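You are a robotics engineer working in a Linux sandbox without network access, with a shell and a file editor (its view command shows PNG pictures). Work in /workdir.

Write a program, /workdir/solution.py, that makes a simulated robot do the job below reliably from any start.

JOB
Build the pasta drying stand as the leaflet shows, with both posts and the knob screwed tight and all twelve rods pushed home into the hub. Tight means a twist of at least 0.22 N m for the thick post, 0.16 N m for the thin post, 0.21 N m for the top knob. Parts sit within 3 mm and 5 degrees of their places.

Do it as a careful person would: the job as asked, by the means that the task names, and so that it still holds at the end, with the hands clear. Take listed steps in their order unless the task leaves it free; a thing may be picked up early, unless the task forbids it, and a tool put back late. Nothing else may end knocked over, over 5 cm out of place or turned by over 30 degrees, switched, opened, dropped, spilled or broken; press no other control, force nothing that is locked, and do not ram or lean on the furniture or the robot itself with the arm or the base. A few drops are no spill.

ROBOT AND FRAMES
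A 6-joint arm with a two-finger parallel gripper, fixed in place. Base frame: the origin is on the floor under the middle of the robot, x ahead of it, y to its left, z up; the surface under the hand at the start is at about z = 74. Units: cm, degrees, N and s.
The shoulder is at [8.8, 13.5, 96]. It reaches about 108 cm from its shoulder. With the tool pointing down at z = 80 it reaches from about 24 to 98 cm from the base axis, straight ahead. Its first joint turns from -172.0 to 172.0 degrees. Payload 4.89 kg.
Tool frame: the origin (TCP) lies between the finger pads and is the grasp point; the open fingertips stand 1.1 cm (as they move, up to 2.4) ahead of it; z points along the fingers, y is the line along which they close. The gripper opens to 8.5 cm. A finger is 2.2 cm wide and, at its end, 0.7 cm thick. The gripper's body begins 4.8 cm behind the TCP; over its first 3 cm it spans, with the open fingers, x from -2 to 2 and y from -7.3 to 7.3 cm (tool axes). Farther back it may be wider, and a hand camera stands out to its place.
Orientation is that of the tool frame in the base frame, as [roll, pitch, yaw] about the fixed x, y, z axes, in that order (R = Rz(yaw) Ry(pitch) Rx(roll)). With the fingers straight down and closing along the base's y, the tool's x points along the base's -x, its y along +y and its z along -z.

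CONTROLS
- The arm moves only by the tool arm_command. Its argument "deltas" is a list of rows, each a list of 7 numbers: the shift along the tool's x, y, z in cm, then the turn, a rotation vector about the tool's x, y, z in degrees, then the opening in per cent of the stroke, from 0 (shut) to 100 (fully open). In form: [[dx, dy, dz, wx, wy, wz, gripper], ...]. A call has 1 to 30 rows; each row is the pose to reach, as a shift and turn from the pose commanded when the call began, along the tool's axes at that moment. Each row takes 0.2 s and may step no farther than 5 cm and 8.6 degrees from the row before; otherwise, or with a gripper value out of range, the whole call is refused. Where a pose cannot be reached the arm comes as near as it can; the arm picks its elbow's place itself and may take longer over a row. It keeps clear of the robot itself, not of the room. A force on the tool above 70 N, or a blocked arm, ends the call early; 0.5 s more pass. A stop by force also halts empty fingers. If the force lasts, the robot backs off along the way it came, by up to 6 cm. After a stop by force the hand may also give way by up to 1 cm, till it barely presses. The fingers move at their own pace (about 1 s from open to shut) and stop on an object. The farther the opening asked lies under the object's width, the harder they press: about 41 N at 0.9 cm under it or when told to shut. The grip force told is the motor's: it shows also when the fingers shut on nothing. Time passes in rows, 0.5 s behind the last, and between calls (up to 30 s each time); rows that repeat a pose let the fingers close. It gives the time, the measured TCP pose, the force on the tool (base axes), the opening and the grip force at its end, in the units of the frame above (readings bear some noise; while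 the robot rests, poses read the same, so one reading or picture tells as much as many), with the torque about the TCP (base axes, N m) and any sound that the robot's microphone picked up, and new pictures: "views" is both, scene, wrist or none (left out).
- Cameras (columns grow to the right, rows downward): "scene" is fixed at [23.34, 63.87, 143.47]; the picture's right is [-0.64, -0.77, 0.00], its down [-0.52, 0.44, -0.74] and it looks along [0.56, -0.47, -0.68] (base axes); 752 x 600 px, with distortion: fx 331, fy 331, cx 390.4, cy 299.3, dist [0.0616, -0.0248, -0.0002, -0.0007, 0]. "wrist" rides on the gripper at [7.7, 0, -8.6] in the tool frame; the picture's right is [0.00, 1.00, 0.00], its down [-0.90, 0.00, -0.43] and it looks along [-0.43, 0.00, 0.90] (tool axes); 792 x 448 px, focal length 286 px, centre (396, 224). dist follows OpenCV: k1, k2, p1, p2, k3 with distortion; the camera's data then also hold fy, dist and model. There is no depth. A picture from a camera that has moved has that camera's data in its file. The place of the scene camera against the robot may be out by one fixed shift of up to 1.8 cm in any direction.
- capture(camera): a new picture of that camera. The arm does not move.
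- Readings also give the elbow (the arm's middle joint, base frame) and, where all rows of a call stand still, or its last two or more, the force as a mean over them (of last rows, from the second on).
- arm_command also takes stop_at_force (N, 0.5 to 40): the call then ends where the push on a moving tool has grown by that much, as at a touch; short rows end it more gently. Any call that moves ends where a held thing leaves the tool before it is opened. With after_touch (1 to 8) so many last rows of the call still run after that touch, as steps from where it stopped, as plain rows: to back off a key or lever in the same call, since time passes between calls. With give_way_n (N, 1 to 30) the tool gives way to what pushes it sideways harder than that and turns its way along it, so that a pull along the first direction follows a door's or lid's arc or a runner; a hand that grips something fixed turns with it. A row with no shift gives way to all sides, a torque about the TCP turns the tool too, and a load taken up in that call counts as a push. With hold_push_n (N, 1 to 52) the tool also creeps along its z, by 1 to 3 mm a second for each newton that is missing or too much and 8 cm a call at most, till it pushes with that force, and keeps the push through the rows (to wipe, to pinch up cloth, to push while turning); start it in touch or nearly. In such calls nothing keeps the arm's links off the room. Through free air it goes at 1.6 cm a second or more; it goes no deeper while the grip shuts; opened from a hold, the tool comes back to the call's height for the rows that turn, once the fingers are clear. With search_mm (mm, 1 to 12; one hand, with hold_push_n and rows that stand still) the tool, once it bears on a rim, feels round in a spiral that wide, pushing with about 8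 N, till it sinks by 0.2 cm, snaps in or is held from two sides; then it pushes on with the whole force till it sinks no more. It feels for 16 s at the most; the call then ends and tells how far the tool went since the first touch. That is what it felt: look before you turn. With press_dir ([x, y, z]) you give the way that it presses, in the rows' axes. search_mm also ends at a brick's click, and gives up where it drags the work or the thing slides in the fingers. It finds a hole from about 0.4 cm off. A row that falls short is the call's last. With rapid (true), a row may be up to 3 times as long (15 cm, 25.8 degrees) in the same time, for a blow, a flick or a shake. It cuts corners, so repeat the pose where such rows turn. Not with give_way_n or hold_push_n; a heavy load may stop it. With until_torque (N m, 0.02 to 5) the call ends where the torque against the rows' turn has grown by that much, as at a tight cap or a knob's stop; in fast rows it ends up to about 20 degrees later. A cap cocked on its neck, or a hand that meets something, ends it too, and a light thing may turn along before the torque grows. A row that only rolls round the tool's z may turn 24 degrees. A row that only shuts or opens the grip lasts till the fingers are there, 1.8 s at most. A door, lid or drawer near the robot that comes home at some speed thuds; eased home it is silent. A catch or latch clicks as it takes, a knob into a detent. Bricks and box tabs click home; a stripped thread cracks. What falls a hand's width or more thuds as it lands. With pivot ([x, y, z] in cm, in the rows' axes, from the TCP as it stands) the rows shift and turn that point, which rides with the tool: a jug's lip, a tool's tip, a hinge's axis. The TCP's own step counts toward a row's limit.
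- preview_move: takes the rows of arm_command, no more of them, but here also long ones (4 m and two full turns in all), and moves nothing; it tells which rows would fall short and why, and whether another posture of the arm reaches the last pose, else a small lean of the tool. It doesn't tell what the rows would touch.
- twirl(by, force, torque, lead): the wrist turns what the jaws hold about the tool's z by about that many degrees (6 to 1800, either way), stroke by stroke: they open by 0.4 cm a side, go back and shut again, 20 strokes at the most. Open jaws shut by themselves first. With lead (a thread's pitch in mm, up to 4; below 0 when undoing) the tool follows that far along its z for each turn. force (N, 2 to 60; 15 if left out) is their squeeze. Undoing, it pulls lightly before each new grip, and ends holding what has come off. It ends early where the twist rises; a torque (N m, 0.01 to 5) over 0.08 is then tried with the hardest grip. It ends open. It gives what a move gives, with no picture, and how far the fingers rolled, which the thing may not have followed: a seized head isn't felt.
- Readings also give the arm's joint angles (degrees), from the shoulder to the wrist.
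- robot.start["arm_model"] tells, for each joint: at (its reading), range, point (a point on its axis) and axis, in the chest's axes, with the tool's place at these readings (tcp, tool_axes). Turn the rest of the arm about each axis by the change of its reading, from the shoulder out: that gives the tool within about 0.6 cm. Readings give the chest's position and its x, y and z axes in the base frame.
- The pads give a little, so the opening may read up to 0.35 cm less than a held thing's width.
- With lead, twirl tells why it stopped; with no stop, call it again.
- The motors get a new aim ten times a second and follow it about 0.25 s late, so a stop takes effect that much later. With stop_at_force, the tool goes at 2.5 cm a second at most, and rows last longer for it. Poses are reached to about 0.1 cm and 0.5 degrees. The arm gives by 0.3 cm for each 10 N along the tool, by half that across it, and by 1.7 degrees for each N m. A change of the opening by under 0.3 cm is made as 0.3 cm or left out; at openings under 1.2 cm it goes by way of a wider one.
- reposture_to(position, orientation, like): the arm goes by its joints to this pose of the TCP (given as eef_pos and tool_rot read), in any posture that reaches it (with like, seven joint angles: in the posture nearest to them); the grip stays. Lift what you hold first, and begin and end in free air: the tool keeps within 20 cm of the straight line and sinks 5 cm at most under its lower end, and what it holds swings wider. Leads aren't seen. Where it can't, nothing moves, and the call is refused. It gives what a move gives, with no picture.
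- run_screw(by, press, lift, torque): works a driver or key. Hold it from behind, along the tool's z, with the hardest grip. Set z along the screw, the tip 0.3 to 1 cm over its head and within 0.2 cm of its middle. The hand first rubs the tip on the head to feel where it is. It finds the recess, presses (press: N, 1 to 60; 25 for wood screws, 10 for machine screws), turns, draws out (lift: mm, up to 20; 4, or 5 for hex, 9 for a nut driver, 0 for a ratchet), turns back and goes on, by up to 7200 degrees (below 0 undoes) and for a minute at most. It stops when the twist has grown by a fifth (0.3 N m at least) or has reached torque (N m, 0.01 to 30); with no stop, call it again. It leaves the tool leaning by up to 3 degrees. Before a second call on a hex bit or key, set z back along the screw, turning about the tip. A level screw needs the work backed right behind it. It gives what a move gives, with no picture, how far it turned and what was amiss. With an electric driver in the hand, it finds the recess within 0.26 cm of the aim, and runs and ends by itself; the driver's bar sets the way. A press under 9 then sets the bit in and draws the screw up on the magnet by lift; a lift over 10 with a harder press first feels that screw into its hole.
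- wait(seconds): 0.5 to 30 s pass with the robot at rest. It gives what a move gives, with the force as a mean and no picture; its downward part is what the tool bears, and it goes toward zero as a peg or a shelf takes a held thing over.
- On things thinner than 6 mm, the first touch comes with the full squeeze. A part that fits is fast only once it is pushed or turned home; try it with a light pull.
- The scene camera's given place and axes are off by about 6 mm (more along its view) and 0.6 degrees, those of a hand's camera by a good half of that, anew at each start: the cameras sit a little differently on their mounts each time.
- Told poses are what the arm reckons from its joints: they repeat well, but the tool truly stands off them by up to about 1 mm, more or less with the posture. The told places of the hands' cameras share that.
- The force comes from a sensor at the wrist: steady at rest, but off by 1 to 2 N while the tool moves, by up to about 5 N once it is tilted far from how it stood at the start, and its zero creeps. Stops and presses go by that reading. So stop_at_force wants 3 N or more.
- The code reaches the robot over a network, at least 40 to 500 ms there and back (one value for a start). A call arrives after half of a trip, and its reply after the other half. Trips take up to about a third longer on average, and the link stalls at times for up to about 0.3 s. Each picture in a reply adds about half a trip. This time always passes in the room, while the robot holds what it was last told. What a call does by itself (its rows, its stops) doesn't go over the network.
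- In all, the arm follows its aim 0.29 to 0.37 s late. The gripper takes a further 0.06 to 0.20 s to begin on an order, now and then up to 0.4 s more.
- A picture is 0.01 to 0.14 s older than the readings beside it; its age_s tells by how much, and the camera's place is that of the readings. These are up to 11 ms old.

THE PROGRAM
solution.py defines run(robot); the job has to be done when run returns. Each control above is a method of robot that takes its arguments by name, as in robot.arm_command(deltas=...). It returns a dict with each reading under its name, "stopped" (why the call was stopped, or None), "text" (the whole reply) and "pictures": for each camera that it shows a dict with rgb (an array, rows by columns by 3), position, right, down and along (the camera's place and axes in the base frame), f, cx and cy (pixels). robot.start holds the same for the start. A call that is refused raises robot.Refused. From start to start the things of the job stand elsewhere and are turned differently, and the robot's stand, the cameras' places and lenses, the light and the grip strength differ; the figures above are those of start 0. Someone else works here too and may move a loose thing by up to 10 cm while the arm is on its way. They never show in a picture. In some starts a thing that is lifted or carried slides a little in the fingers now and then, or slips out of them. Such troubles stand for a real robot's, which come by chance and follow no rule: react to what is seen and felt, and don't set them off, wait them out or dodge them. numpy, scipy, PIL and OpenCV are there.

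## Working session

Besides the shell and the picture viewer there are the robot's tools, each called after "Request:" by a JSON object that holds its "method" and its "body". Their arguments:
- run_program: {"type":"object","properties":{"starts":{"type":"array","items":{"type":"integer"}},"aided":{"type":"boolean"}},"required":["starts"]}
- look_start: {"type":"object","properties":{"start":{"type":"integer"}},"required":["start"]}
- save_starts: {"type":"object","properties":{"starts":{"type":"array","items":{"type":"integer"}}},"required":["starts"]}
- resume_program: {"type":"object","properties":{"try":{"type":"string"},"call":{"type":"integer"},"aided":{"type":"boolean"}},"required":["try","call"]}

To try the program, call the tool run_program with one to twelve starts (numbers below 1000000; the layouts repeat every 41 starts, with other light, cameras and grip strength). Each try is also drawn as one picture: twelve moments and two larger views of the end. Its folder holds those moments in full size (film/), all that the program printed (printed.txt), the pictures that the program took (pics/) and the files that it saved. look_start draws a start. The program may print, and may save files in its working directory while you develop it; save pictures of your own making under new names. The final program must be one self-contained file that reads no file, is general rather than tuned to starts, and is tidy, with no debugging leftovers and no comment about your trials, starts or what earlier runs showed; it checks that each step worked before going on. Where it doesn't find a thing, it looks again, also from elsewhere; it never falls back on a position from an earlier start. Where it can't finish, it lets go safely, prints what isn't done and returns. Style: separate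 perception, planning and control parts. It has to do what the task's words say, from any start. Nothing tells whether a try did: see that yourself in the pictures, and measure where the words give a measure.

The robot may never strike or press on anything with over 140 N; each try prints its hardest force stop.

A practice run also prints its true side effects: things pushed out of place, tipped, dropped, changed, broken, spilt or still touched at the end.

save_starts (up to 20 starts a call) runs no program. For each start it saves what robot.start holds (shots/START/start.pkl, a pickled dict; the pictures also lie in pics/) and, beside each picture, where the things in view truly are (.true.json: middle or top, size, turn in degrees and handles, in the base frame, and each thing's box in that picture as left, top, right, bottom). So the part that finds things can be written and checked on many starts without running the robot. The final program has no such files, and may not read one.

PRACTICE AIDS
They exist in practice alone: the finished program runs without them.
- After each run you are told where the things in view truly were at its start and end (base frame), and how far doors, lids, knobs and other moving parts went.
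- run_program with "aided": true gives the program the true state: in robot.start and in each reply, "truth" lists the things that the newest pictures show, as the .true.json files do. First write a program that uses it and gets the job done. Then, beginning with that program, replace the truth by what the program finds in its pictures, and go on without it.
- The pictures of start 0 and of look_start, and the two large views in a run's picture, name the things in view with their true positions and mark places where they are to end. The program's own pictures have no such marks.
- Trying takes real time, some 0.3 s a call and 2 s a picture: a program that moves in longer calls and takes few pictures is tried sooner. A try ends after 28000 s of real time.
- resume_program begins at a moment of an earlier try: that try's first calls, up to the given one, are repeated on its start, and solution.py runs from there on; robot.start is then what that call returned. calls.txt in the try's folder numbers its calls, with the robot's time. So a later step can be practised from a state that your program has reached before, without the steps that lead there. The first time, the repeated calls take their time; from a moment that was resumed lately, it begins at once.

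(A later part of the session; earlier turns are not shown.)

```bash
cd /workdir; cat src/20_perception.py
```

```text
# =============================================================================
# Perception
# =============================================================================

# Mean and spread of (log brightness, log red/green, log blue/green), all against the table top.
COLOURS = {
    "table": ((-0.10, 0.00, 0.00), (0.22, 0.03, 0.04)),
    "white": ((0.45, 0.035, -0.01), (0.16, 0.03, 0.04)),
    "dark": ((-1.00, 0.04, -0.02), (0.30, 0.06, 0.06)),
    "tile": ((0.00, 0.26, -0.11), (0.30, 0.05, 0.04)),
    "blue": ((-0.30, -0.27, 0.44), (0.35, 0.10, 0.13)),
    "red": ((-0.35, 0.80, -0.07), (0.40, 0.20, 0.08)),
    "brass": ((-0.30, 0.26, -0.62), (0.50, 0.08, 0.15)),
    "wood": ((-0.35, 0.32, -0.32), (0.35, 0.06, 0.08)),
    "beige": ((0.18, 0.16, -0.23), (0.24, 0.035, 0.055)),
}

# How far a thing may be from where it is expected: shifts in cm, then turns in degrees.
ON_TABLE = np.array([3, 3, 0.02, 0.1, 0.1, 20])
ANYHOW = np.array([3, 3, 1, 10, 10, 10])
MOUNT_SLACK = np.array([0.4, 0.4, 0.6, 0.4, 0.4, 0.4])


def small_motion(x):
    return Pose(x[:3], turn(x[3:]))


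class Camera:
    """What all wrist pictures share: the mount's error and the light's colour on the table."""

    def __init__(self):
        self.error = np.zeros(6)
        self.tint = None

    def table_colour(self, tones):
        """The table's tone in one picture, taken from its smooth, grey areas."""
        smooth = cv2.GaussianBlur(tones[..., 0], (0, 0), 1.5)
        rough = cv2.blur(abs(cv2.Laplacian(smooth, -1)), (15, 15))
        calm = tones[:250:2, ::2][rough[:250:2, ::2] < 0.008]
        tint = np.zeros(2) if self.tint is None else self.tint
        grey = calm
        for width in (0.2, 0.08, 0.04) if self.tint is None else (0.04,):
            near = calm[abs(calm[:, 1:] - tint).max(axis=1) < width]
            if len(near) > 500:
                grey, tint = near, np.median(near[:, 1:], axis=0)
        if len(grey) == 0:
            grey = tones.reshape(-1, 3)
        return np.array([np.percentile(grey[:, 0], 45), *(tint if self.tint is None else self.tint)])


class View:
    """One wrist picture, with where it was taken from."""

    def __init__(self, picture, tool, opening, camera):
        self.camera, self.tool = camera, tool
        self.told = Pose(np.array(picture["position"], float),
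                         np.column_stack([picture[k] for k in ("right", "down", "along")]))
        self.focal, self.middle = picture["f"], np.array([picture["cx"], picture["cy"]])
        rgb = cv2.GaussianBlur(np.asarray(picture["rgb"], np.float32), (0, 0), 0.7)
        self.size = np.array(rgb.shape[1::-1])
        mix = np.array([[1 / 3, 1, 0], [1 / 3, -1, -1], [1 / 3, 0, 1]], np.float32)
        self.tones = np.log(rgb + 6) @ mix
        self.table = camera.table_colour(self.tones)
        self.signal = rgb @ (mix * [1, 1.5, 1.5]).astype(np.float32) / float(np.exp(self.table[0]))
        self.hand = [box(tool, *spans) for spans in finger_boxes(opening)]
        self.hand.append(box(tool, (-2, 2), (-7.3, 7.3), (-9, -5.4)))
        self._shares = None

    @property
    def pose(self):
        return self.told @ small_motion(self.camera.error)

    def project(self, points):
        q = self.pose.local(points)
        return self.middle + self.focal * q[..., :2] / np.maximum(q[..., 2:], 0.01)

    def sees(self, points, solids=()):
        pixels, eye = self.project(points), self.pose.p
        seen = np.all((pixels > 2) & (pixels < self.size - 3), axis=-1)
        for solid in (*self.hand, *solids):
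            seen[seen] = ~solid.hides(eye, points[seen])
        return seen

    def share(self, colour):
        """For each pixel, the belief that it has this colour."""
        if self._shares is None:
            tones = self.tones - self.table.astype(np.float32)
            weights = {name: (1 + (((tones - np.float32(mean)) / np.float32(spread)) ** 2).sum(axis=2) / 8)
                       ** -5.5 / float(np.prod(spread)) for name, (mean, spread) in COLOURS.items()}
            total = sum(weights.values())
            self._shares = {name: (255 * w / total).astype(np.uint8) for name, w in weights.items()}
        return self._shares[colour]

    def colour_at(self, colour, points):
        u, v = np.moveaxis(np.clip(np.rint(self.project(points)), 0, self.size - 1).astype(int), -1, 0)
        return self.share(colour)[v, u] / 255


def sample(image, pixels):
    return map_coordinates(image, [pixels[..., 1], pixels[..., 0]], np.float32, order=1, mode="nearest")


# ---- finding things by colour and shape -------------------------------------

def grid(middle, reach, step):
    """Points on the table within a distance of a place."""
    ticks = np.arange(-reach, reach + step / 2, step)
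    offsets = np.stack([*np.meshgrid(ticks, ticks), np.zeros((len(ticks),) * 2)], axis=-1).reshape(-1, 3)
    return flat(middle) + Z * TABLE + offsets[norm(offsets, axis=1) <= reach]


def colour_seen(views, colour, points, solids=()):
    """The mean belief in a colour at points, over the views that see them; 0 if none does."""
    total, count = np.zeros((2, *points.shape[:-1]))
    for view in views:
        seen = view.sees(points, solids)
        total += seen * view.colour_at(colour, points)
        count += seen
    return total / np.maximum(count, 1)


def contrast(views, colour, probes, solids):
    """How much more of a colour each candidate has just inside its outline than just outside."""
    total = weight = 0
    for view in views:
        inner, outer = probes(view.pose.p)
        seen = view.sees(inner, solids) & view.sees(outer, solids)
        gain = seen * (view.colour_at(colour, inner) - view.colour_at(colour, outer))
        trust = seen.mean(axis=-1) ** 3
        total = total + trust * gain.sum(axis=-1) / np.maximum(seen.sum(axis=-1), 1)
        weight = weight + trust
    return total / np.maximum(weight, 0.5)


def cylinder_outline(eye, centres, axes, length, radius, sides):
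    """Points round the outlines of many cylinders as seen from an eye."""
    sight = centres - eye
    side = unit(np.cross(axes, sight))
    front = np.cross(side, axes) * -np.sign(dot(axes, sight) + 1e-9)[:, None]
    arc = np.radians([30, 70, 110, 150])
    flank = np.linspace(-0.8, 0.8, sides)
    around = np.concatenate([arc, -arc, np.zeros(sides), np.full(sides, np.pi)])[:, None]
    along = np.concatenate([np.ones(4), -np.ones(4), flank, flank])[:, None]
    return (centres[:, None] + axes[:, None] * along * length / 2
            + radius * (side[:, None] * np.cos(around) + front[:, None] * np.sin(around)))


def likeness(views, part, centres, axes, solids=()):
    """How well the pictures show the part at each of many places."""
    gap, sides = np.clip(0.25 * part.radius, 0.3, 0.8), int(part.length / 2) + 1

    def probes(eye):
        return [cylinder_outline(eye, centres, axes, part.length + 2 * grow, part.radius + grow, sides)
                for grow in (-gap, gap)]

    return contrast(views, part.colour, probes, solids) if len(centres) else np.zeros(0)


def candidates(views, part, area, height, lying, solids=(), most=1):
    """The likeliest places of a part whose middle is at a height over the area."""
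    centres = area + Z * height
    probe = X * (0 if lying else 0.65 * part.radius)
    centres = centres[colour_seen(views, part.colour, centres + probe, solids) > 0.3]
    ways = heading(np.arange(0, 180, min(15, 50 * part.radius / part.length))) if lying else Z[None]
    centres, axes = np.repeat(centres, len(ways), axis=0), np.tile(ways, (len(centres), 1))
    for sign in (1, -1):
        ends = centres + sign * 0.4 * part.length * axes - probe
        keep = colour_seen(views, part.colour, ends, solids) > 0.3
        centres, axes = centres[keep], axes[keep]
    scores, found = likeness(views, part, centres, axes, solids), []
    while len(found) < most and np.any(scores > 0.35):
        best = scores.argmax()
        found.append(Thing.about(part, centres[best], axes[best]))
        scores[found[-1].solids()[0].distance(centres) < 0.4] = 0
    return found


def find_table(views, near):
    """The frame in the middle of the table top, x pointing away from the robot."""
    ticks = np.arange(-130, 131.0)
    cells = np.stack([*np.meshgrid(ticks, ticks, indexing="ij"), np.zeros((len(ticks),) * 2)], axis=-1)
    middle = flat(near) + Z * TABLE
    top = colour_seen(views, "table", cells + middle).astype(np.float32)
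    size, best = np.array(TABLE_SIZE[::-1], int), (-np.inf, None)
    for yaw in azimuth(near) + np.arange(-60, 60, 1.0):
        turned = sample(top, (cells @ turn(Z * yaw).T)[..., 1::-1] - ticks[0])
        inner, whole, outer = (cv2.boxFilter(turned, -1, tuple(map(int, size + grow)), normalize=False)
                               for grow in (-5, 1, 7))
        score = (whole - inner) - (outer - whole)
        cell = np.unravel_index(score.argmax(), score.shape)
        best = max(best, (score[cell], upright(upright(middle, yaw).world(cells[cell]), yaw)), key=lambda b: b[0])
    return best[1]


def find_leaflet(views, area):
    """The frame on the leaflet's lower edge, or None."""
    slope = np.array([np.sin(np.radians(LEAFLET_LEAN)), 0, np.cos(np.radians(LEAFLET_LEAN))])
    spots = area[colour_seen(views, "white", area + Z * 0.5) > 0.3]
    yaws = np.arange(0, 360, 2.0)
    spots, backs = np.repeat(spots, len(yaws), axis=0), np.tile(heading(yaws), (len(spots), 1))

    def on_sheet(sideways, up):
        return (spots[:, None] + np.cross(Z, backs)[:, None] * np.array(sideways)[:, None]
                + (backs * slope[0] + Z * slope[2])[:, None] * np.array(up)[:, None])

    for sideways, up, colour in ((19, 0.8, "white"), (-19, 0.8, "white"), (0, -2.5, "table")):
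        keep = colour_seen(views, colour, on_sheet([sideways], [up])[:, 0]) > 0.3
        spots, backs = spots[keep], backs[keep]
    if len(spots) == 0:
        return None
    edge, rise = np.linspace(-19, 19, 9), np.linspace(2, LEAFLET_SLANT - 3, 6)

    def border(grow):
        flank = np.full(6, LEAFLET_WIDTH / 2 + grow)
        return on_sheet([*edge, *flank, *-flank], [*np.full(9, -grow), *rise, *rise])

    scores = contrast(views, "white", lambda eye: (border(-0.6), border(0.8)), ())
    best = scores.argmax()
    return upright(spots[best], azimuth(backs[best])) if scores[best] > 0.4 else None


# ---- measuring things by their edges ----------------------------------------

def outline(view, thing):
    """Points on a thing's visible outline and bore, with their outward normals in the picture."""
    frame, solids, pieces = thing.frame, thing.solids(), []
    circle = heading(np.arange(0, 360, 7.5))
    for i, lump in enumerate(thing.part.lumps):
        rings = np.vstack([circle * r + Z * h for h, r in lump])
        pieces.append((rings, 1, solids[:i] + solids[i + 1:len(thing.part.lumps)]))
    if thing.part.hole:
        pieces.append((circle * thing.part.hole[1] + Z * thing.part.hole[0], -1, []))
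    points, normals = [np.zeros((0, 3))], [np.zeros((0, 2))]
    for rings, outward, own in pieces:
        rings = frame.world(rings)
        rings = rings[view.pose.local(rings)[:, 2] > 1]
        if len(rings) < 3:
            continue
        pixels = view.project(rings)
        hull = cv2.convexHull(pixels.astype(np.float32), returnPoints=False)[:, 0]
        hull = np.append(hull, hull[0])
        steps = np.diff(pixels[hull], axis=0)
        run = np.append(0, np.cumsum(norm(steps, axis=1)))
        marks = np.linspace(0, run[-1], int(np.clip(run[-1] / 3, 12, 150)), endpoint=False)
        spots = np.column_stack([np.interp(marks, run, c) for c in rings[hull].T])
        along = unit(steps[np.searchsorted(run, marks, "right") - 1])
        seen = view.sees(spots, own)
        points.append(spots[seen])
        normals.append(outward * along[seen, ::-1] * [1, -1])
    return np.vstack(points), np.vstack(normals)


@dataclass
class Edges:
    """Where a picture shows edges near a thing's outline."""
    points: np.ndarray     # on the outline
    slopes: np.ndarray     # pixels along the normal for each cm that a point moves
    offsets: np.ndarray    # pixels from the outline to the edge
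    weights: np.ndarray

    def rows(self, frame):
        """How the outline's offsets change with a small motion in a frame."""
        twist = np.radians(np.cross(self.points - frame.p, self.slopes))
        return np.hstack([self.slopes @ frame.R, twist @ frame.R])

    def support(self):
        """The share of the outline that lies on an edge of the right colour."""
        near = abs(self.offsets) < np.maximum(1.2, 0.09 * norm(self.slopes, axis=1))
        return float(np.sum(near & (self.weights > 0.25)) / max(len(near), 12))


def find_edges(view, thing, reach, solids=()):
    """Looks across the outline, up to reach cm to either side, for the part's edge."""
    points, normals = outline(view, thing)
    seen = view.sees(points, solids)
    points, normals = points[seen], normals[seen]
    pose, pixels = view.pose, view.project(points)
    scale = view.focal / pose.local(points)[:, 2:]
    slopes = scale * np.column_stack([normals, -dot(normals, pixels - view.middle) / view.focal]) @ pose.R.T
    width = np.maximum(reach * scale, 2.0)
    span = np.ceil(width.max(initial=0)) + 4
    steps = np.arange(-span, span + 0.25, 0.5)
    lines = pixels[:, None] + normals[:, None] * steps[:, None]
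    profiles = np.stack([sample(view.signal[..., c], lines) for c in range(3)], axis=-1)
    change = 2 * norm(gaussian_filter1d(profiles, 1.4, axis=1, order=1), axis=-1)
    own = gaussian_filter1d(sample(view.share(thing.part.colour), lines) / 255, 1.5, axis=1)
    inside, outside = np.roll(own, 5, axis=1), np.roll(own, -5, axis=1)
    merit = np.minimum(change / 0.05, 1) * (0.4 * inside + 0.6 * np.maximum(inside - outside, 0) + 0.05)
    peaks = (change >= np.roll(change, 1, axis=1)) & (change > np.roll(change, -1, axis=1))
    merit *= peaks & (abs(steps) <= width)
    best = np.argmax(merit * np.sqrt(change) * (1 - 0.4 * (steps / width) ** 2), axis=1)
    i, best = np.arange(len(best)), np.clip(best, 1, len(steps) - 2)
    before, peak, after = (change[i, best + k] for k in (-1, 0, 1))
    shift = 0.5 * (after - before) / np.maximum(2 * peak - before - after, 1e-9)
    return Edges(points, slopes, steps[best] + 0.5 * np.clip(shift, -1, 1), merit[i, best])


def robust_step(rows, offsets, weights, x, slack):
    """A least-squares step that discounts stray edges and keeps x within its slack."""
    step = np.zeros(len(x))
    for scale in (8, 4, 2, 1, 0.7, 0.5, 0.5):
        w = weights / (1 + ((offsets - rows @ step) / scale) ** 2) / 2
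        step = np.linalg.solve((rows.T * w) @ rows + np.diag(slack ** -2.0),
                               (rows.T * w) @ offsets - x / slack ** 2)
    return step


def fit(views, thing, slack, solids=(), frame=None, reach=0.8):
    """Moves a thing, within its slack in a frame, onto the pictures' edges. Gives its support too."""
    frame = frame or upright(thing.centre)
    x = np.zeros(6)
    for narrowing in (1, 0.5, 0.25, 0.15, 0.15):
        moved = thing.moved(frame @ small_motion(x) @ frame.inverse())
        found = [find_edges(view, moved, reach * narrowing, solids) for view in views]
        edges = Edges(*(np.concatenate(c) for c in zip(*(vars(e).values() for e in found))))
        pivot = frame.shifted(frame.R @ x[:3])
        x = x + robust_step(edges.rows(pivot), edges.offsets, edges.weights, x, slack)
    return thing.moved(frame @ small_motion(x) @ frame.inverse()), edges.support()


def calibrate(camera, views, things, solids=()):
    """Finds the camera mount's error from upright things seen in several views; refines them too."""
    slack = np.concatenate([MOUNT_SLACK, np.full(2 * len(things), 5.0)])
    for reach in (1.5, 0.8, 0.4, 0.2, 0.15):
        rows, offsets, weights = [], [], []
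        for view, (i, thing) in product(views, enumerate(things)):
            edges = find_edges(view, thing, reach, solids)
            block = np.zeros((len(edges.offsets), len(slack)))
            block[:, :6] = -edges.rows(view.pose)
            block[:, 6 + 2 * i:8 + 2 * i] = edges.slopes[:, :2]
            rows.append(block)
            offsets.append(edges.offsets)
            weights.append(edges.weights)
        x = np.concatenate([camera.error, np.zeros(2 * len(things))])
        step = robust_step(np.vstack(rows), np.concatenate(offsets), np.concatenate(weights), x, slack)
        camera.error = camera.error + step[:6]
        things = [replace(t, base=t.base + [*d, 0]) for t, d in zip(things, step[6:].reshape(-1, 2))]
    return things


def stud_contrast(views, thing, solids=()):
    """How strongly something stands out where the thing's stud should be."""
    spots = thing.base + thing.axis * np.linspace(thing.part.length + 0.3, thing.part.stud - 0.2, 8)[:, None]
    side, strengths = across(thing.axis)[0], [0.0]
    for view in views:
        seen = spots[view.sees(spots, [*solids, thing.solids()[0]])]
        lines = sample(view.signal[..., 0], view.project(seen[:, None] + side * np.arange(-0.7, 0.8, 0.1)[:, None]))
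        strengths.extend(abs(np.diff(lines, 2)).sum(axis=1))
    return np.mean(strengths)


def right_way_round(views, thing, solids=()):
    """Tells the top end of a lying part from its bottom."""
    both = (thing, thing.reversed())
    if thing.part.stud:
        return max(both, key=lambda t: stud_contrast(views, t, solids))
    if thing.part is KNOB:
        return max((fit(views, t, ON_TABLE, solids, reach=0.5) for t in both), key=lambda f: f[1])[0]
    return thing


def find_parts(views, part, area, solids=(), most=1):
    """Looks for loose parts in every way that they can rest on the table."""
    stances = [(part.length / 2, False)] if part is not ROD else [(REST_HEIGHT, True)]
    if part.radius < 2:
        stances.append((part.radius, True))
    fits = [fit(views, guess, ON_TABLE, solids) for height, lying in stances
            for guess in candidates(views, part, area, height, lying, solids, most + 1)]
    found = []
    for thing, support in sorted(fits, key=lambda f: -f[1]):
        if support > 0.55 and all(other.solids()[0].distance(thing.centre) > 1.2 for other in found):
            found.append(right_way_round(views, thing, solids) if thing.lying else thing)
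    return found[:most]


def hole_phase(views, hub, solids=()):
    """The azimuth of one of the hub's side holes, from the dark spots round its rim; or None."""
    angles, wave = np.arange(0, 360, 0.5), 0
    ways = heading(angles)
    for view in views:
        spots = hub.base + ways * HUB.radius + Z * (HOLE_HEIGHT + np.array([-0.25, 0, 0.25]))[:, None, None]
        tone = sample(view.tones[..., 0], view.project(spots)).mean(axis=0)
        tone = tone - gaussian_filter1d(tone, 30, mode="wrap")
        aside = wrap(angles - azimuth(view.pose.p - hub.base))
        window = np.cos(np.radians(2 * aside)) ** 2 * (abs(aside) < 45) * view.sees(spots[1], solids)
        wave -= np.sum(window * tone * np.exp(1j * np.radians(RODS * angles))) / max(window.sum(), 30)
    return np.degrees(np.angle(wave)) / RODS if abs(wave) > 0.1 * len(views) else None
```

```bash
cd /workdir; cat src/30_planning.py src/40_control.py
```

```text
# =============================================================================
# Planning
# =============================================================================

BASE_AXIS, SHOULDER_HEIGHT = np.array([6.0, 0.0, 0.0]), 96.0
UPPER_ARM, FOREARM, WRIST_OFFSET, WRIST_LINK, HAND = 42.5, 39.2, 13.4, 10.0, 24.2
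ROLL_LIMIT = 168.0
STANDOFF = 9.0           # the hand looks at a part from this far behind its grasp
HOVER = 1.2              # a held part waits this far before its stud or hole


def wrist_axes(places, pointing):
    """The wrist's centre, the normal of the arm's plane and the direction of the last wrist link."""
    centre = places - HAND * pointing
    reach = np.maximum(norm(flat(centre - BASE_AXIS), axis=-1), WRIST_OFFSET)
    left = heading(azimuth(centre - BASE_AXIS) - np.degrees(np.arcsin(WRIST_OFFSET / reach)) + 90)
    return centre, left, unit(np.cross(pointing, left))


def roll_of(places, turns):
    """The angle of the arm's last joint."""
    link, front = wrist_axes(places, turns[..., 2])[2], -turns[..., 0]
    return np.degrees(np.arctan2(dot(np.cross(link, front), turns[..., 2]), dot(link, front)))


def rolled(places, pointing, roll):
    """Tool orientations with the fingers pointing a given way and the last joint at a given angle."""
    link, a = wrist_axes(places, pointing)[2], np.radians(roll)[..., None]
    x = -link * np.cos(a) - np.cross(pointing, link) * np.sin(a)
    return np.stack([x, np.cross(pointing, x), pointing], axis=-1)


def arm_spheres(places, turns):
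    """Spheres that cover the arm's links at tool poses, their radii, and which poses are in reach."""
    pointing = turns[..., 2]
    centre, left, link = wrist_axes(places, pointing)
    shoulder = BASE_AXIS + Z * SHOULDER_HEIGHT
    wrist = centre - WRIST_LINK * link - WRIST_OFFSET * left
    span = norm(wrist - shoulder, axis=-1, keepdims=True)
    way = (wrist - shoulder) / span
    foot = (span ** 2 + UPPER_ARM ** 2 - FOREARM ** 2) / (2 * span)
    elbow = shoulder + way * foot + np.cross(way, left) * np.sqrt(np.maximum(UPPER_ARM ** 2 - foot ** 2, 0))
    reached = ((span[:, 0] < UPPER_ARM + FOREARM - 0.45) & (span[:, 0] > 22) & (abs(dot(pointing, left)) < 0.85)
               & (abs(roll_of(places, turns)) <= ROLL_LIMIT))
    links = [((shoulder + elbow) / 2 + 13.5 * left, elbow + 13.5 * left, 4, 6.5),
             (elbow + 8 * left, elbow, 2, 6.8), (elbow, wrist, 9, 5.0),
             (wrist - 1.5 * left, centre - WRIST_LINK * link, 4, 5.2),
             (centre - (WRIST_LINK + 2) * link, centre, 4, 5.0),
             (centre - 2 * pointing, places - 9.5 * pointing, 6, 4.7)]
    spheres = np.stack([a + (b - a) * t for a, b, n, _ in links for t in np.linspace(0, 1, n)], axis=1)
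    return spheres, np.concatenate([np.full(n, r) for _, _, n, r in links]), reached


def hand_spheres(opening):
    """Spheres in the tool frame that cover the fingers and the camera, and their radii."""
    points, radii = [np.array([8.2, 0, -9.7]), np.array([4.5, 0, -11.5])], [3.9, 3.0]
    for spans in finger_boxes(opening):
        ticks = [np.linspace(low, high, int((high - low) / 1.6) + 2) for low, high in spans]
        corners = list(product(*ticks))
        points += corners
        radii += [0.0 if spans[0][1] < 1.5 else 0.6] * len(corners)
    return np.array(points), np.array(radii)


def clearance(places, turns, opening, solids, load=None):
    """The least gap between the robot, with what it holds, and the solids; -9 where out of reach."""
    spheres, radii, reached = arm_spheres(places, turns)
    points, sizes = hand_spheres(opening)
    if load is not None:
        shell = load.shell()
        points, sizes = np.vstack([points, shell]), np.append(sizes, np.zeros(len(shell)))
    gaps = np.full(len(places), 9.0)
    hand = places[:, None] + points @ np.swapaxes(turns, 1, 2)
    for centres, margins in ((spheres, radii), (hand, sizes)):
        middle = centres.mean(axis=1)
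        extent = norm(centres - middle[:, None], axis=-1).max(axis=1) + margins.max() + 3
        for solid in solids:
            near = reached & (solid.distance(middle) < extent)
            if near.any():
                gaps[near] = np.minimum(gaps[near], (solid.distance(centres[near]) - margins).min(axis=1))
        gaps[(centres[..., 2] - margins).min(axis=1) < TABLE + 0.05] = -1
    return np.where(reached, gaps, -9.0)


def unpack(poses):
    return np.array([pose.p for pose in poses]), np.array([pose.R for pose in poses])


def between(start, goal, step, degrees=7.5):
    """Poses along a straight line, start left out, on which the last joint keeps within its range."""
    first, last = roll_of(*unpack([start, goal]))
    count = int(np.ceil(max(norm(goal.p - start.p) / step, 1)))
    while True:
        t = np.linspace(0, 1, count + 1)
        places = start.p + (goal.p - start.p) * t[:, None]
        pointing = unit(start.R[:, 2] + (goal.R[:, 2] - start.R[:, 2]) * t[:, None])
        turns = rolled(places, pointing, first + (last - first) * t)
        widest = norm(turn_vector(np.swapaxes(turns[:-1], 1, 2) @ turns[1:]), axis=1).max()
        if widest <= degrees or count > 200:
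            return [Pose(*pose) for pose in zip(places[1:], turns[1:])]
        count = max(count + 1, int(count * widest / degrees))


def route(start, goal, opening, solids, load=None):
    """The corners of a short, low way clear of the solids, the goal last; or None."""
    ends = clearance(*unpack([start, goal]), opening, solids, load)
    if ends[1] < -2:
        return None

    def free(a, b):
        places, turns = unpack(between(a, b, 1.2, 5))
        need = np.min([np.minimum(gap - 0.15 + 0.2 * norm(places - end.p, axis=1), 2.0)
                       for gap, end in zip(ends, (start, goal))], axis=0)
        return np.all(clearance(places, turns, opening, solids, load) >= need)

    def vias(end):
        roll, pointing = roll_of(end.p, end.R), end.R[:, 2]
        shifts = [Z * rise for rise in (4, 8, 13, 19, 25, 32, 39)] + [-pointing * 8]
        shifts += [Z * rise + heading(azimuth(end.p - BASE_AXIS) + side) * far for rise, far, side
                   in product((3, 12, 22, 32), (8, 16), (180, 120, -120, 60, -60, 0))]
        return [(0.0, end)] + [(norm(s) + 0.5 * norm(flat(s)), Pose(end.p + s, rolled(end.p + s, pointing, roll)))
                               for s in shifts]

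    outs, ins, known = vias(start), vias(goal), {}
    pairs = sorted(product(outs, ins), key=lambda ab: ab[0][0] + ab[1][0] + norm(ab[0][1].p - ab[1][1].p))
    tries = 0
    for (_, a), (_, b) in pairs:
        for via, leg in ((a, (start, a)), (b, (b, goal))):
            if via not in known:
                known[via] = via in (start, goal) or free(*leg)
        if known[a] and known[b]:
            if free(a, b):
                return [via for via in (a, b) if via not in (start, goal)] + [goal]
            tries += 1
            if tries > 400:
                break
    return None


@dataclass(frozen=True, eq=False)
class Grasp:
    thing: Thing
    pose: Pose
    opening: float       # on the way in
    width: float         # when shut on the part
    cost: float

    def carried_to(self, thing):
        """The same grasp on the part at a slightly different place."""
        R = swing(self.thing.axis, thing.axis)
        return replace(self, thing=thing, pose=Pose(thing.centre + R @ (self.pose.p - self.thing.centre), R @ self.pose.R))


def backed_off(pose, by):
    return pose.shifted(-pose.R[:, 2] * by)


def rim_grasps(dish):
    """Pinches of the dish's sloping wall."""
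    for yaw, extra, flip in product(range(0, 360, 15), (0, 7, 14), (1, -1)):
        out, slope = heading(yaw), np.radians(12.5 + extra)
        z, x = -Z * np.cos(slope) - out * np.sin(slope), flip * np.cross(Z, out)
        pose = Pose(out * 6.93 + Z * 0.8 - z * fingertip(0), np.column_stack([x, np.cross(z, x), z]))
        yield Grasp(dish, dish.frame @ pose, 2.2, 0.47, extra)


def top_grasps(thing):
    """Grasps from above of a standing part, the hub by its boss."""
    height, width = {THICK: (6.0, 3.6), THIN: (7.8, 2.8), HUB: (2.55, 3.8),
                     COLLAR: (0.15, 2.75), KNOB: (0.9, 3.25)}[thing.part]
    for yaw, lean in product(range(0, 360, 15), (0, 10, -10, 20, -20, 30, 40)):
        R = pointing_down(yaw, lean)
        tip = Z * (height + (1.12 * abs(np.sin(np.radians(lean))) if thing.part in (HUB, COLLAR) else 0))
        tip = tip + heading(yaw) * np.clip(lean / 60, -0.4, 0.4)
        yield Grasp(thing, thing.frame @ Pose(tip - R[:, 2] * fingertip(width), R), width + 1.7, width,
                    abs(lean) * (0.3 if lean > 0 else 0.5))


def side_grasp(thing, height, front, lean, bank, cost):
    """A grasp across a lying part; the tool's -x heads along front times its axis."""
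    width = 2 * thing.part.radius
    R = turn(thing.axis * bank) @ pointing_down(azimuth(front * thing.axis), lean)
    spot = thing.at(height)
    room = (spot[2] - TABLE - 0.15 - 1.12 * abs(R[2, 0]) - (width / 2 + 1.3) * abs(R[2, 1])) / -R[2, 2]
    depth = fingertip(width) - min(1.0, room)
    return Grasp(thing, Pose(spot - R[:, 2] * depth, R), width + (1.2 if thing.part is ROD else 1.8), width, cost)


def grasps(thing):
    part = thing.part
    if part is DISH:
        return list(rim_grasps(thing))
    if not thing.lying:
        return list(top_grasps(thing))
    if part is ROD:
        return [side_grasp(rod, height, front, lean, bank,
                           2 * abs(height - 6.3) + 8 * (front > 0) + 0.3 * abs(lean) + 0.4 * abs(bank))
                for rod, height, front, lean, bank in product(
                    (thing, thing.reversed()), (6.3, 5.2, 8.5), (-1, 1), (0, 12, -12, 22, -22, 32), (0, 15, -15))]
    return [side_grasp(thing, 0.72 * part.length, front, -front * slant, 0, abs(slant - 45) / 3 + 25 * (front < 0))
            for front, slant in product((1, -1), (50, 45, 38, 30, 22))]


def strain(poses, gaps):
    """A cost for tool poses that are tight or near the last joint's limits."""
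    return 12 * np.maximum(1.2 - gaps, 0) ** 2 + (abs(roll_of(*unpack(poses))) / 110) ** 3


def least_gap(poses, shifts, opening, solids):
    """The clearance of each pose, the least over some shifts of it."""
    places, turns = unpack(poses)
    return np.min([clearance(places + shift(turns), turns, opening, solids) for shift in shifts], axis=0)


def placings(grasp, target, lead):
    """Tool poses that bring a grasped part to its target, which it enters against lead."""
    spins = (0, 15, -15) if target.lying else range(0, 360, 15)
    relative = grasp.thing.frame.inverse() @ grasp.pose
    poses = [target.frame @ upright(np.zeros(3), spin) @ relative for spin in spins]
    return poses, (lambda R: 0, lambda R: lead, lambda R: -4 * R[..., 2])


def plan_transfer(thing, target, lead, pick_solids, place_solids):
    """The best grasp of a thing and the tool's pose at its target, with their cost; or None."""
    options = grasps(thing)
    poses = [grasp.pose for grasp in options]
    gaps = least_gap(poses, [lambda R, by=by: -by * R[..., 2] for by in (0, 4, STANDOFF)],
                     options[0].opening, pick_solids)
    costs = np.array([grasp.cost for grasp in options]) + strain(poses, gaps)
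    best, tried = None, 0
    for i in np.argsort(costs):
        if gaps[i] < 0.1:
            continue
        if best and (costs[i] > best[0] or tried > 25):
            break
        tried += best is not None
        ends, shifts = placings(options[i], target, lead)
        end_gaps = least_gap(ends, shifts, options[i].opening, place_solids)
        swings = roll_of(*unpack(ends)) - roll_of(poses[i].p, poses[i].R)
        total = costs[i] + strain(ends, end_gaps) + abs(swings) / 90 + 0.1 * angle(unpack(ends)[1][..., 2], -Z)
        total[end_gaps < 0.05] = np.inf
        if np.isfinite(total.min()) and (best is None or total.min() < best[0]):
            best = (total.min(), options[i], ends[total.argmin()])
    return best


def viewpoints(target, distance, leans, solids, opening, load=None):
    """Free tool poses that have a target near the middle of the picture, the least twisted first."""
    poses = []
    for lean, side in product(leans, (0, 40, -40, 80, -80, 120, -120, 155, -155)):
        R = pointing_down(azimuth(target - BASE_AXIS) + side, lean)
        poses.append(Pose(target - R @ [7.7 - 0.3 * distance, 0, 0.95 * distance - 8.6], R))
    gaps = clearance(*unpack(poses), opening, solids, load)
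    return [pose for pose, gap in zip(poses, gaps) if gap > 2]


def overview(bearing, radius):
    """A tool pose high over the table."""
    return Pose(BASE_AXIS + heading(bearing) * radius + Z * (TABLE + 42), pointing_down(bearing, 5 * (radius > 70)))


# =============================================================================
# Control
# =============================================================================

STROKE = 8.5


class Mishap(Exception):
    """A step did not go as planned; it may be tried again."""


class Arm:
    """Moves the tool through poses in the base frame and keeps the newest readings."""

    def __init__(self, robot, camera):
        self.robot, self.camera = robot, camera
        self.reply = robot.start
        self.opening = STROKE

    @property
    def pose(self):
        turns = Rotation.from_euler("xyz", self.reply["tool_rot"], degrees=True).as_matrix()
        return Pose(np.array(self.reply["eef_pos"], float), turns)

    @property
    def width(self):
        return self.reply["grip_width"]

    @property
    def roll(self):
        return self.reply["joint angles"][-1]

    @property
    def force(self):
        return np.array(self.reply["force"], float)

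    def send(self, rows, **options):
        """Runs rows of shift and turn at the present opening. Tells whether they ran to their end."""
        deltas = [[*map(float, row), 100 * min(self.opening, STROKE) / STROKE] for row in rows]
        self.reply = self.robot.arm_command(deltas=deltas, views="none", **options)
        return not self.reply["stopped"]

    def follow(self, poses, **options):
        origin = self.pose
        for i in range(0, len(poses), 30):
            steps = [origin.inverse() @ pose for pose in poses[i:i + 30]]
            if not self.send([[*step.p, *turn_vector(step.R)] for step in steps], **options):
                return False
            origin = poses[i:i + 30][-1]
        return True

    def travel(self, corners, step=4.5):
        """Goes through free air by straight legs."""
        poses = []
        for start, goal in zip([self.pose, *corners], corners):
            poses += between(start, goal, step) + [goal]
        if not self.follow(poses):
            raise Mishap(f"a move was stopped: {self.reply['stopped']}")

    def feel(self, legs, force):
        """Creeps through (pose, cm a row) legs. Tells whether a touch ended the move."""
        poses, start = [], self.pose
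        for goal, step in legs:
            poses += between(start, goal, step, 2)
            start = goal
        return not self.follow(poses, stop_at_force=force)

    def search(self, direction, push):
        """Feels round for a hole while pressing along a direction."""
        self.send(np.zeros((3, 6)), hold_push_n=push, search_mm=4, press_dir=list(map(float, direction @ self.pose.R)))

    def grip(self, opening):
        self.opening = max(opening, 0.0)
        self.send(np.zeros((2, 6)))

    def look(self):
        picture = self.robot.capture(camera="wrist")["pictures"]["wrist"]
        return View(picture, self.pose, self.width, self.camera)

    def roll_to(self, roll, place):
        """Rolls the empty hand about its own axis and centres it on a place."""
        count = int(np.ceil(abs(roll - self.roll) / 23.5)) + 1
        shift, by = self.pose.local(place), roll - self.roll
        rows = [[*shift, 0, 0, by * min(i / max(count - 1, 1), 1)] for i in range(count + 1)]
        if not self.send(rows):
            raise Mishap(f"the hand could not turn back: {self.reply['stopped']}")

    def spin(self, degrees, torque):
        """Turns a held screw in. Tells whether it began to resist."""
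        turns = np.linspace(0, degrees, int(np.ceil(degrees / 23)) + 1)
        return not self.send([[0, 0, PITCH * a / 360, 0, 0, a] for a in turns], until_torque=torque)

    def wrench(self, degrees):
        """Turns a held screw on slowly and gives the torque with which it resists."""
        self.send([[0, 0, 0, 0, 0, a] for a in np.arange(2, degrees + 1, 2)])
        return self.reply["torque"][2]
```

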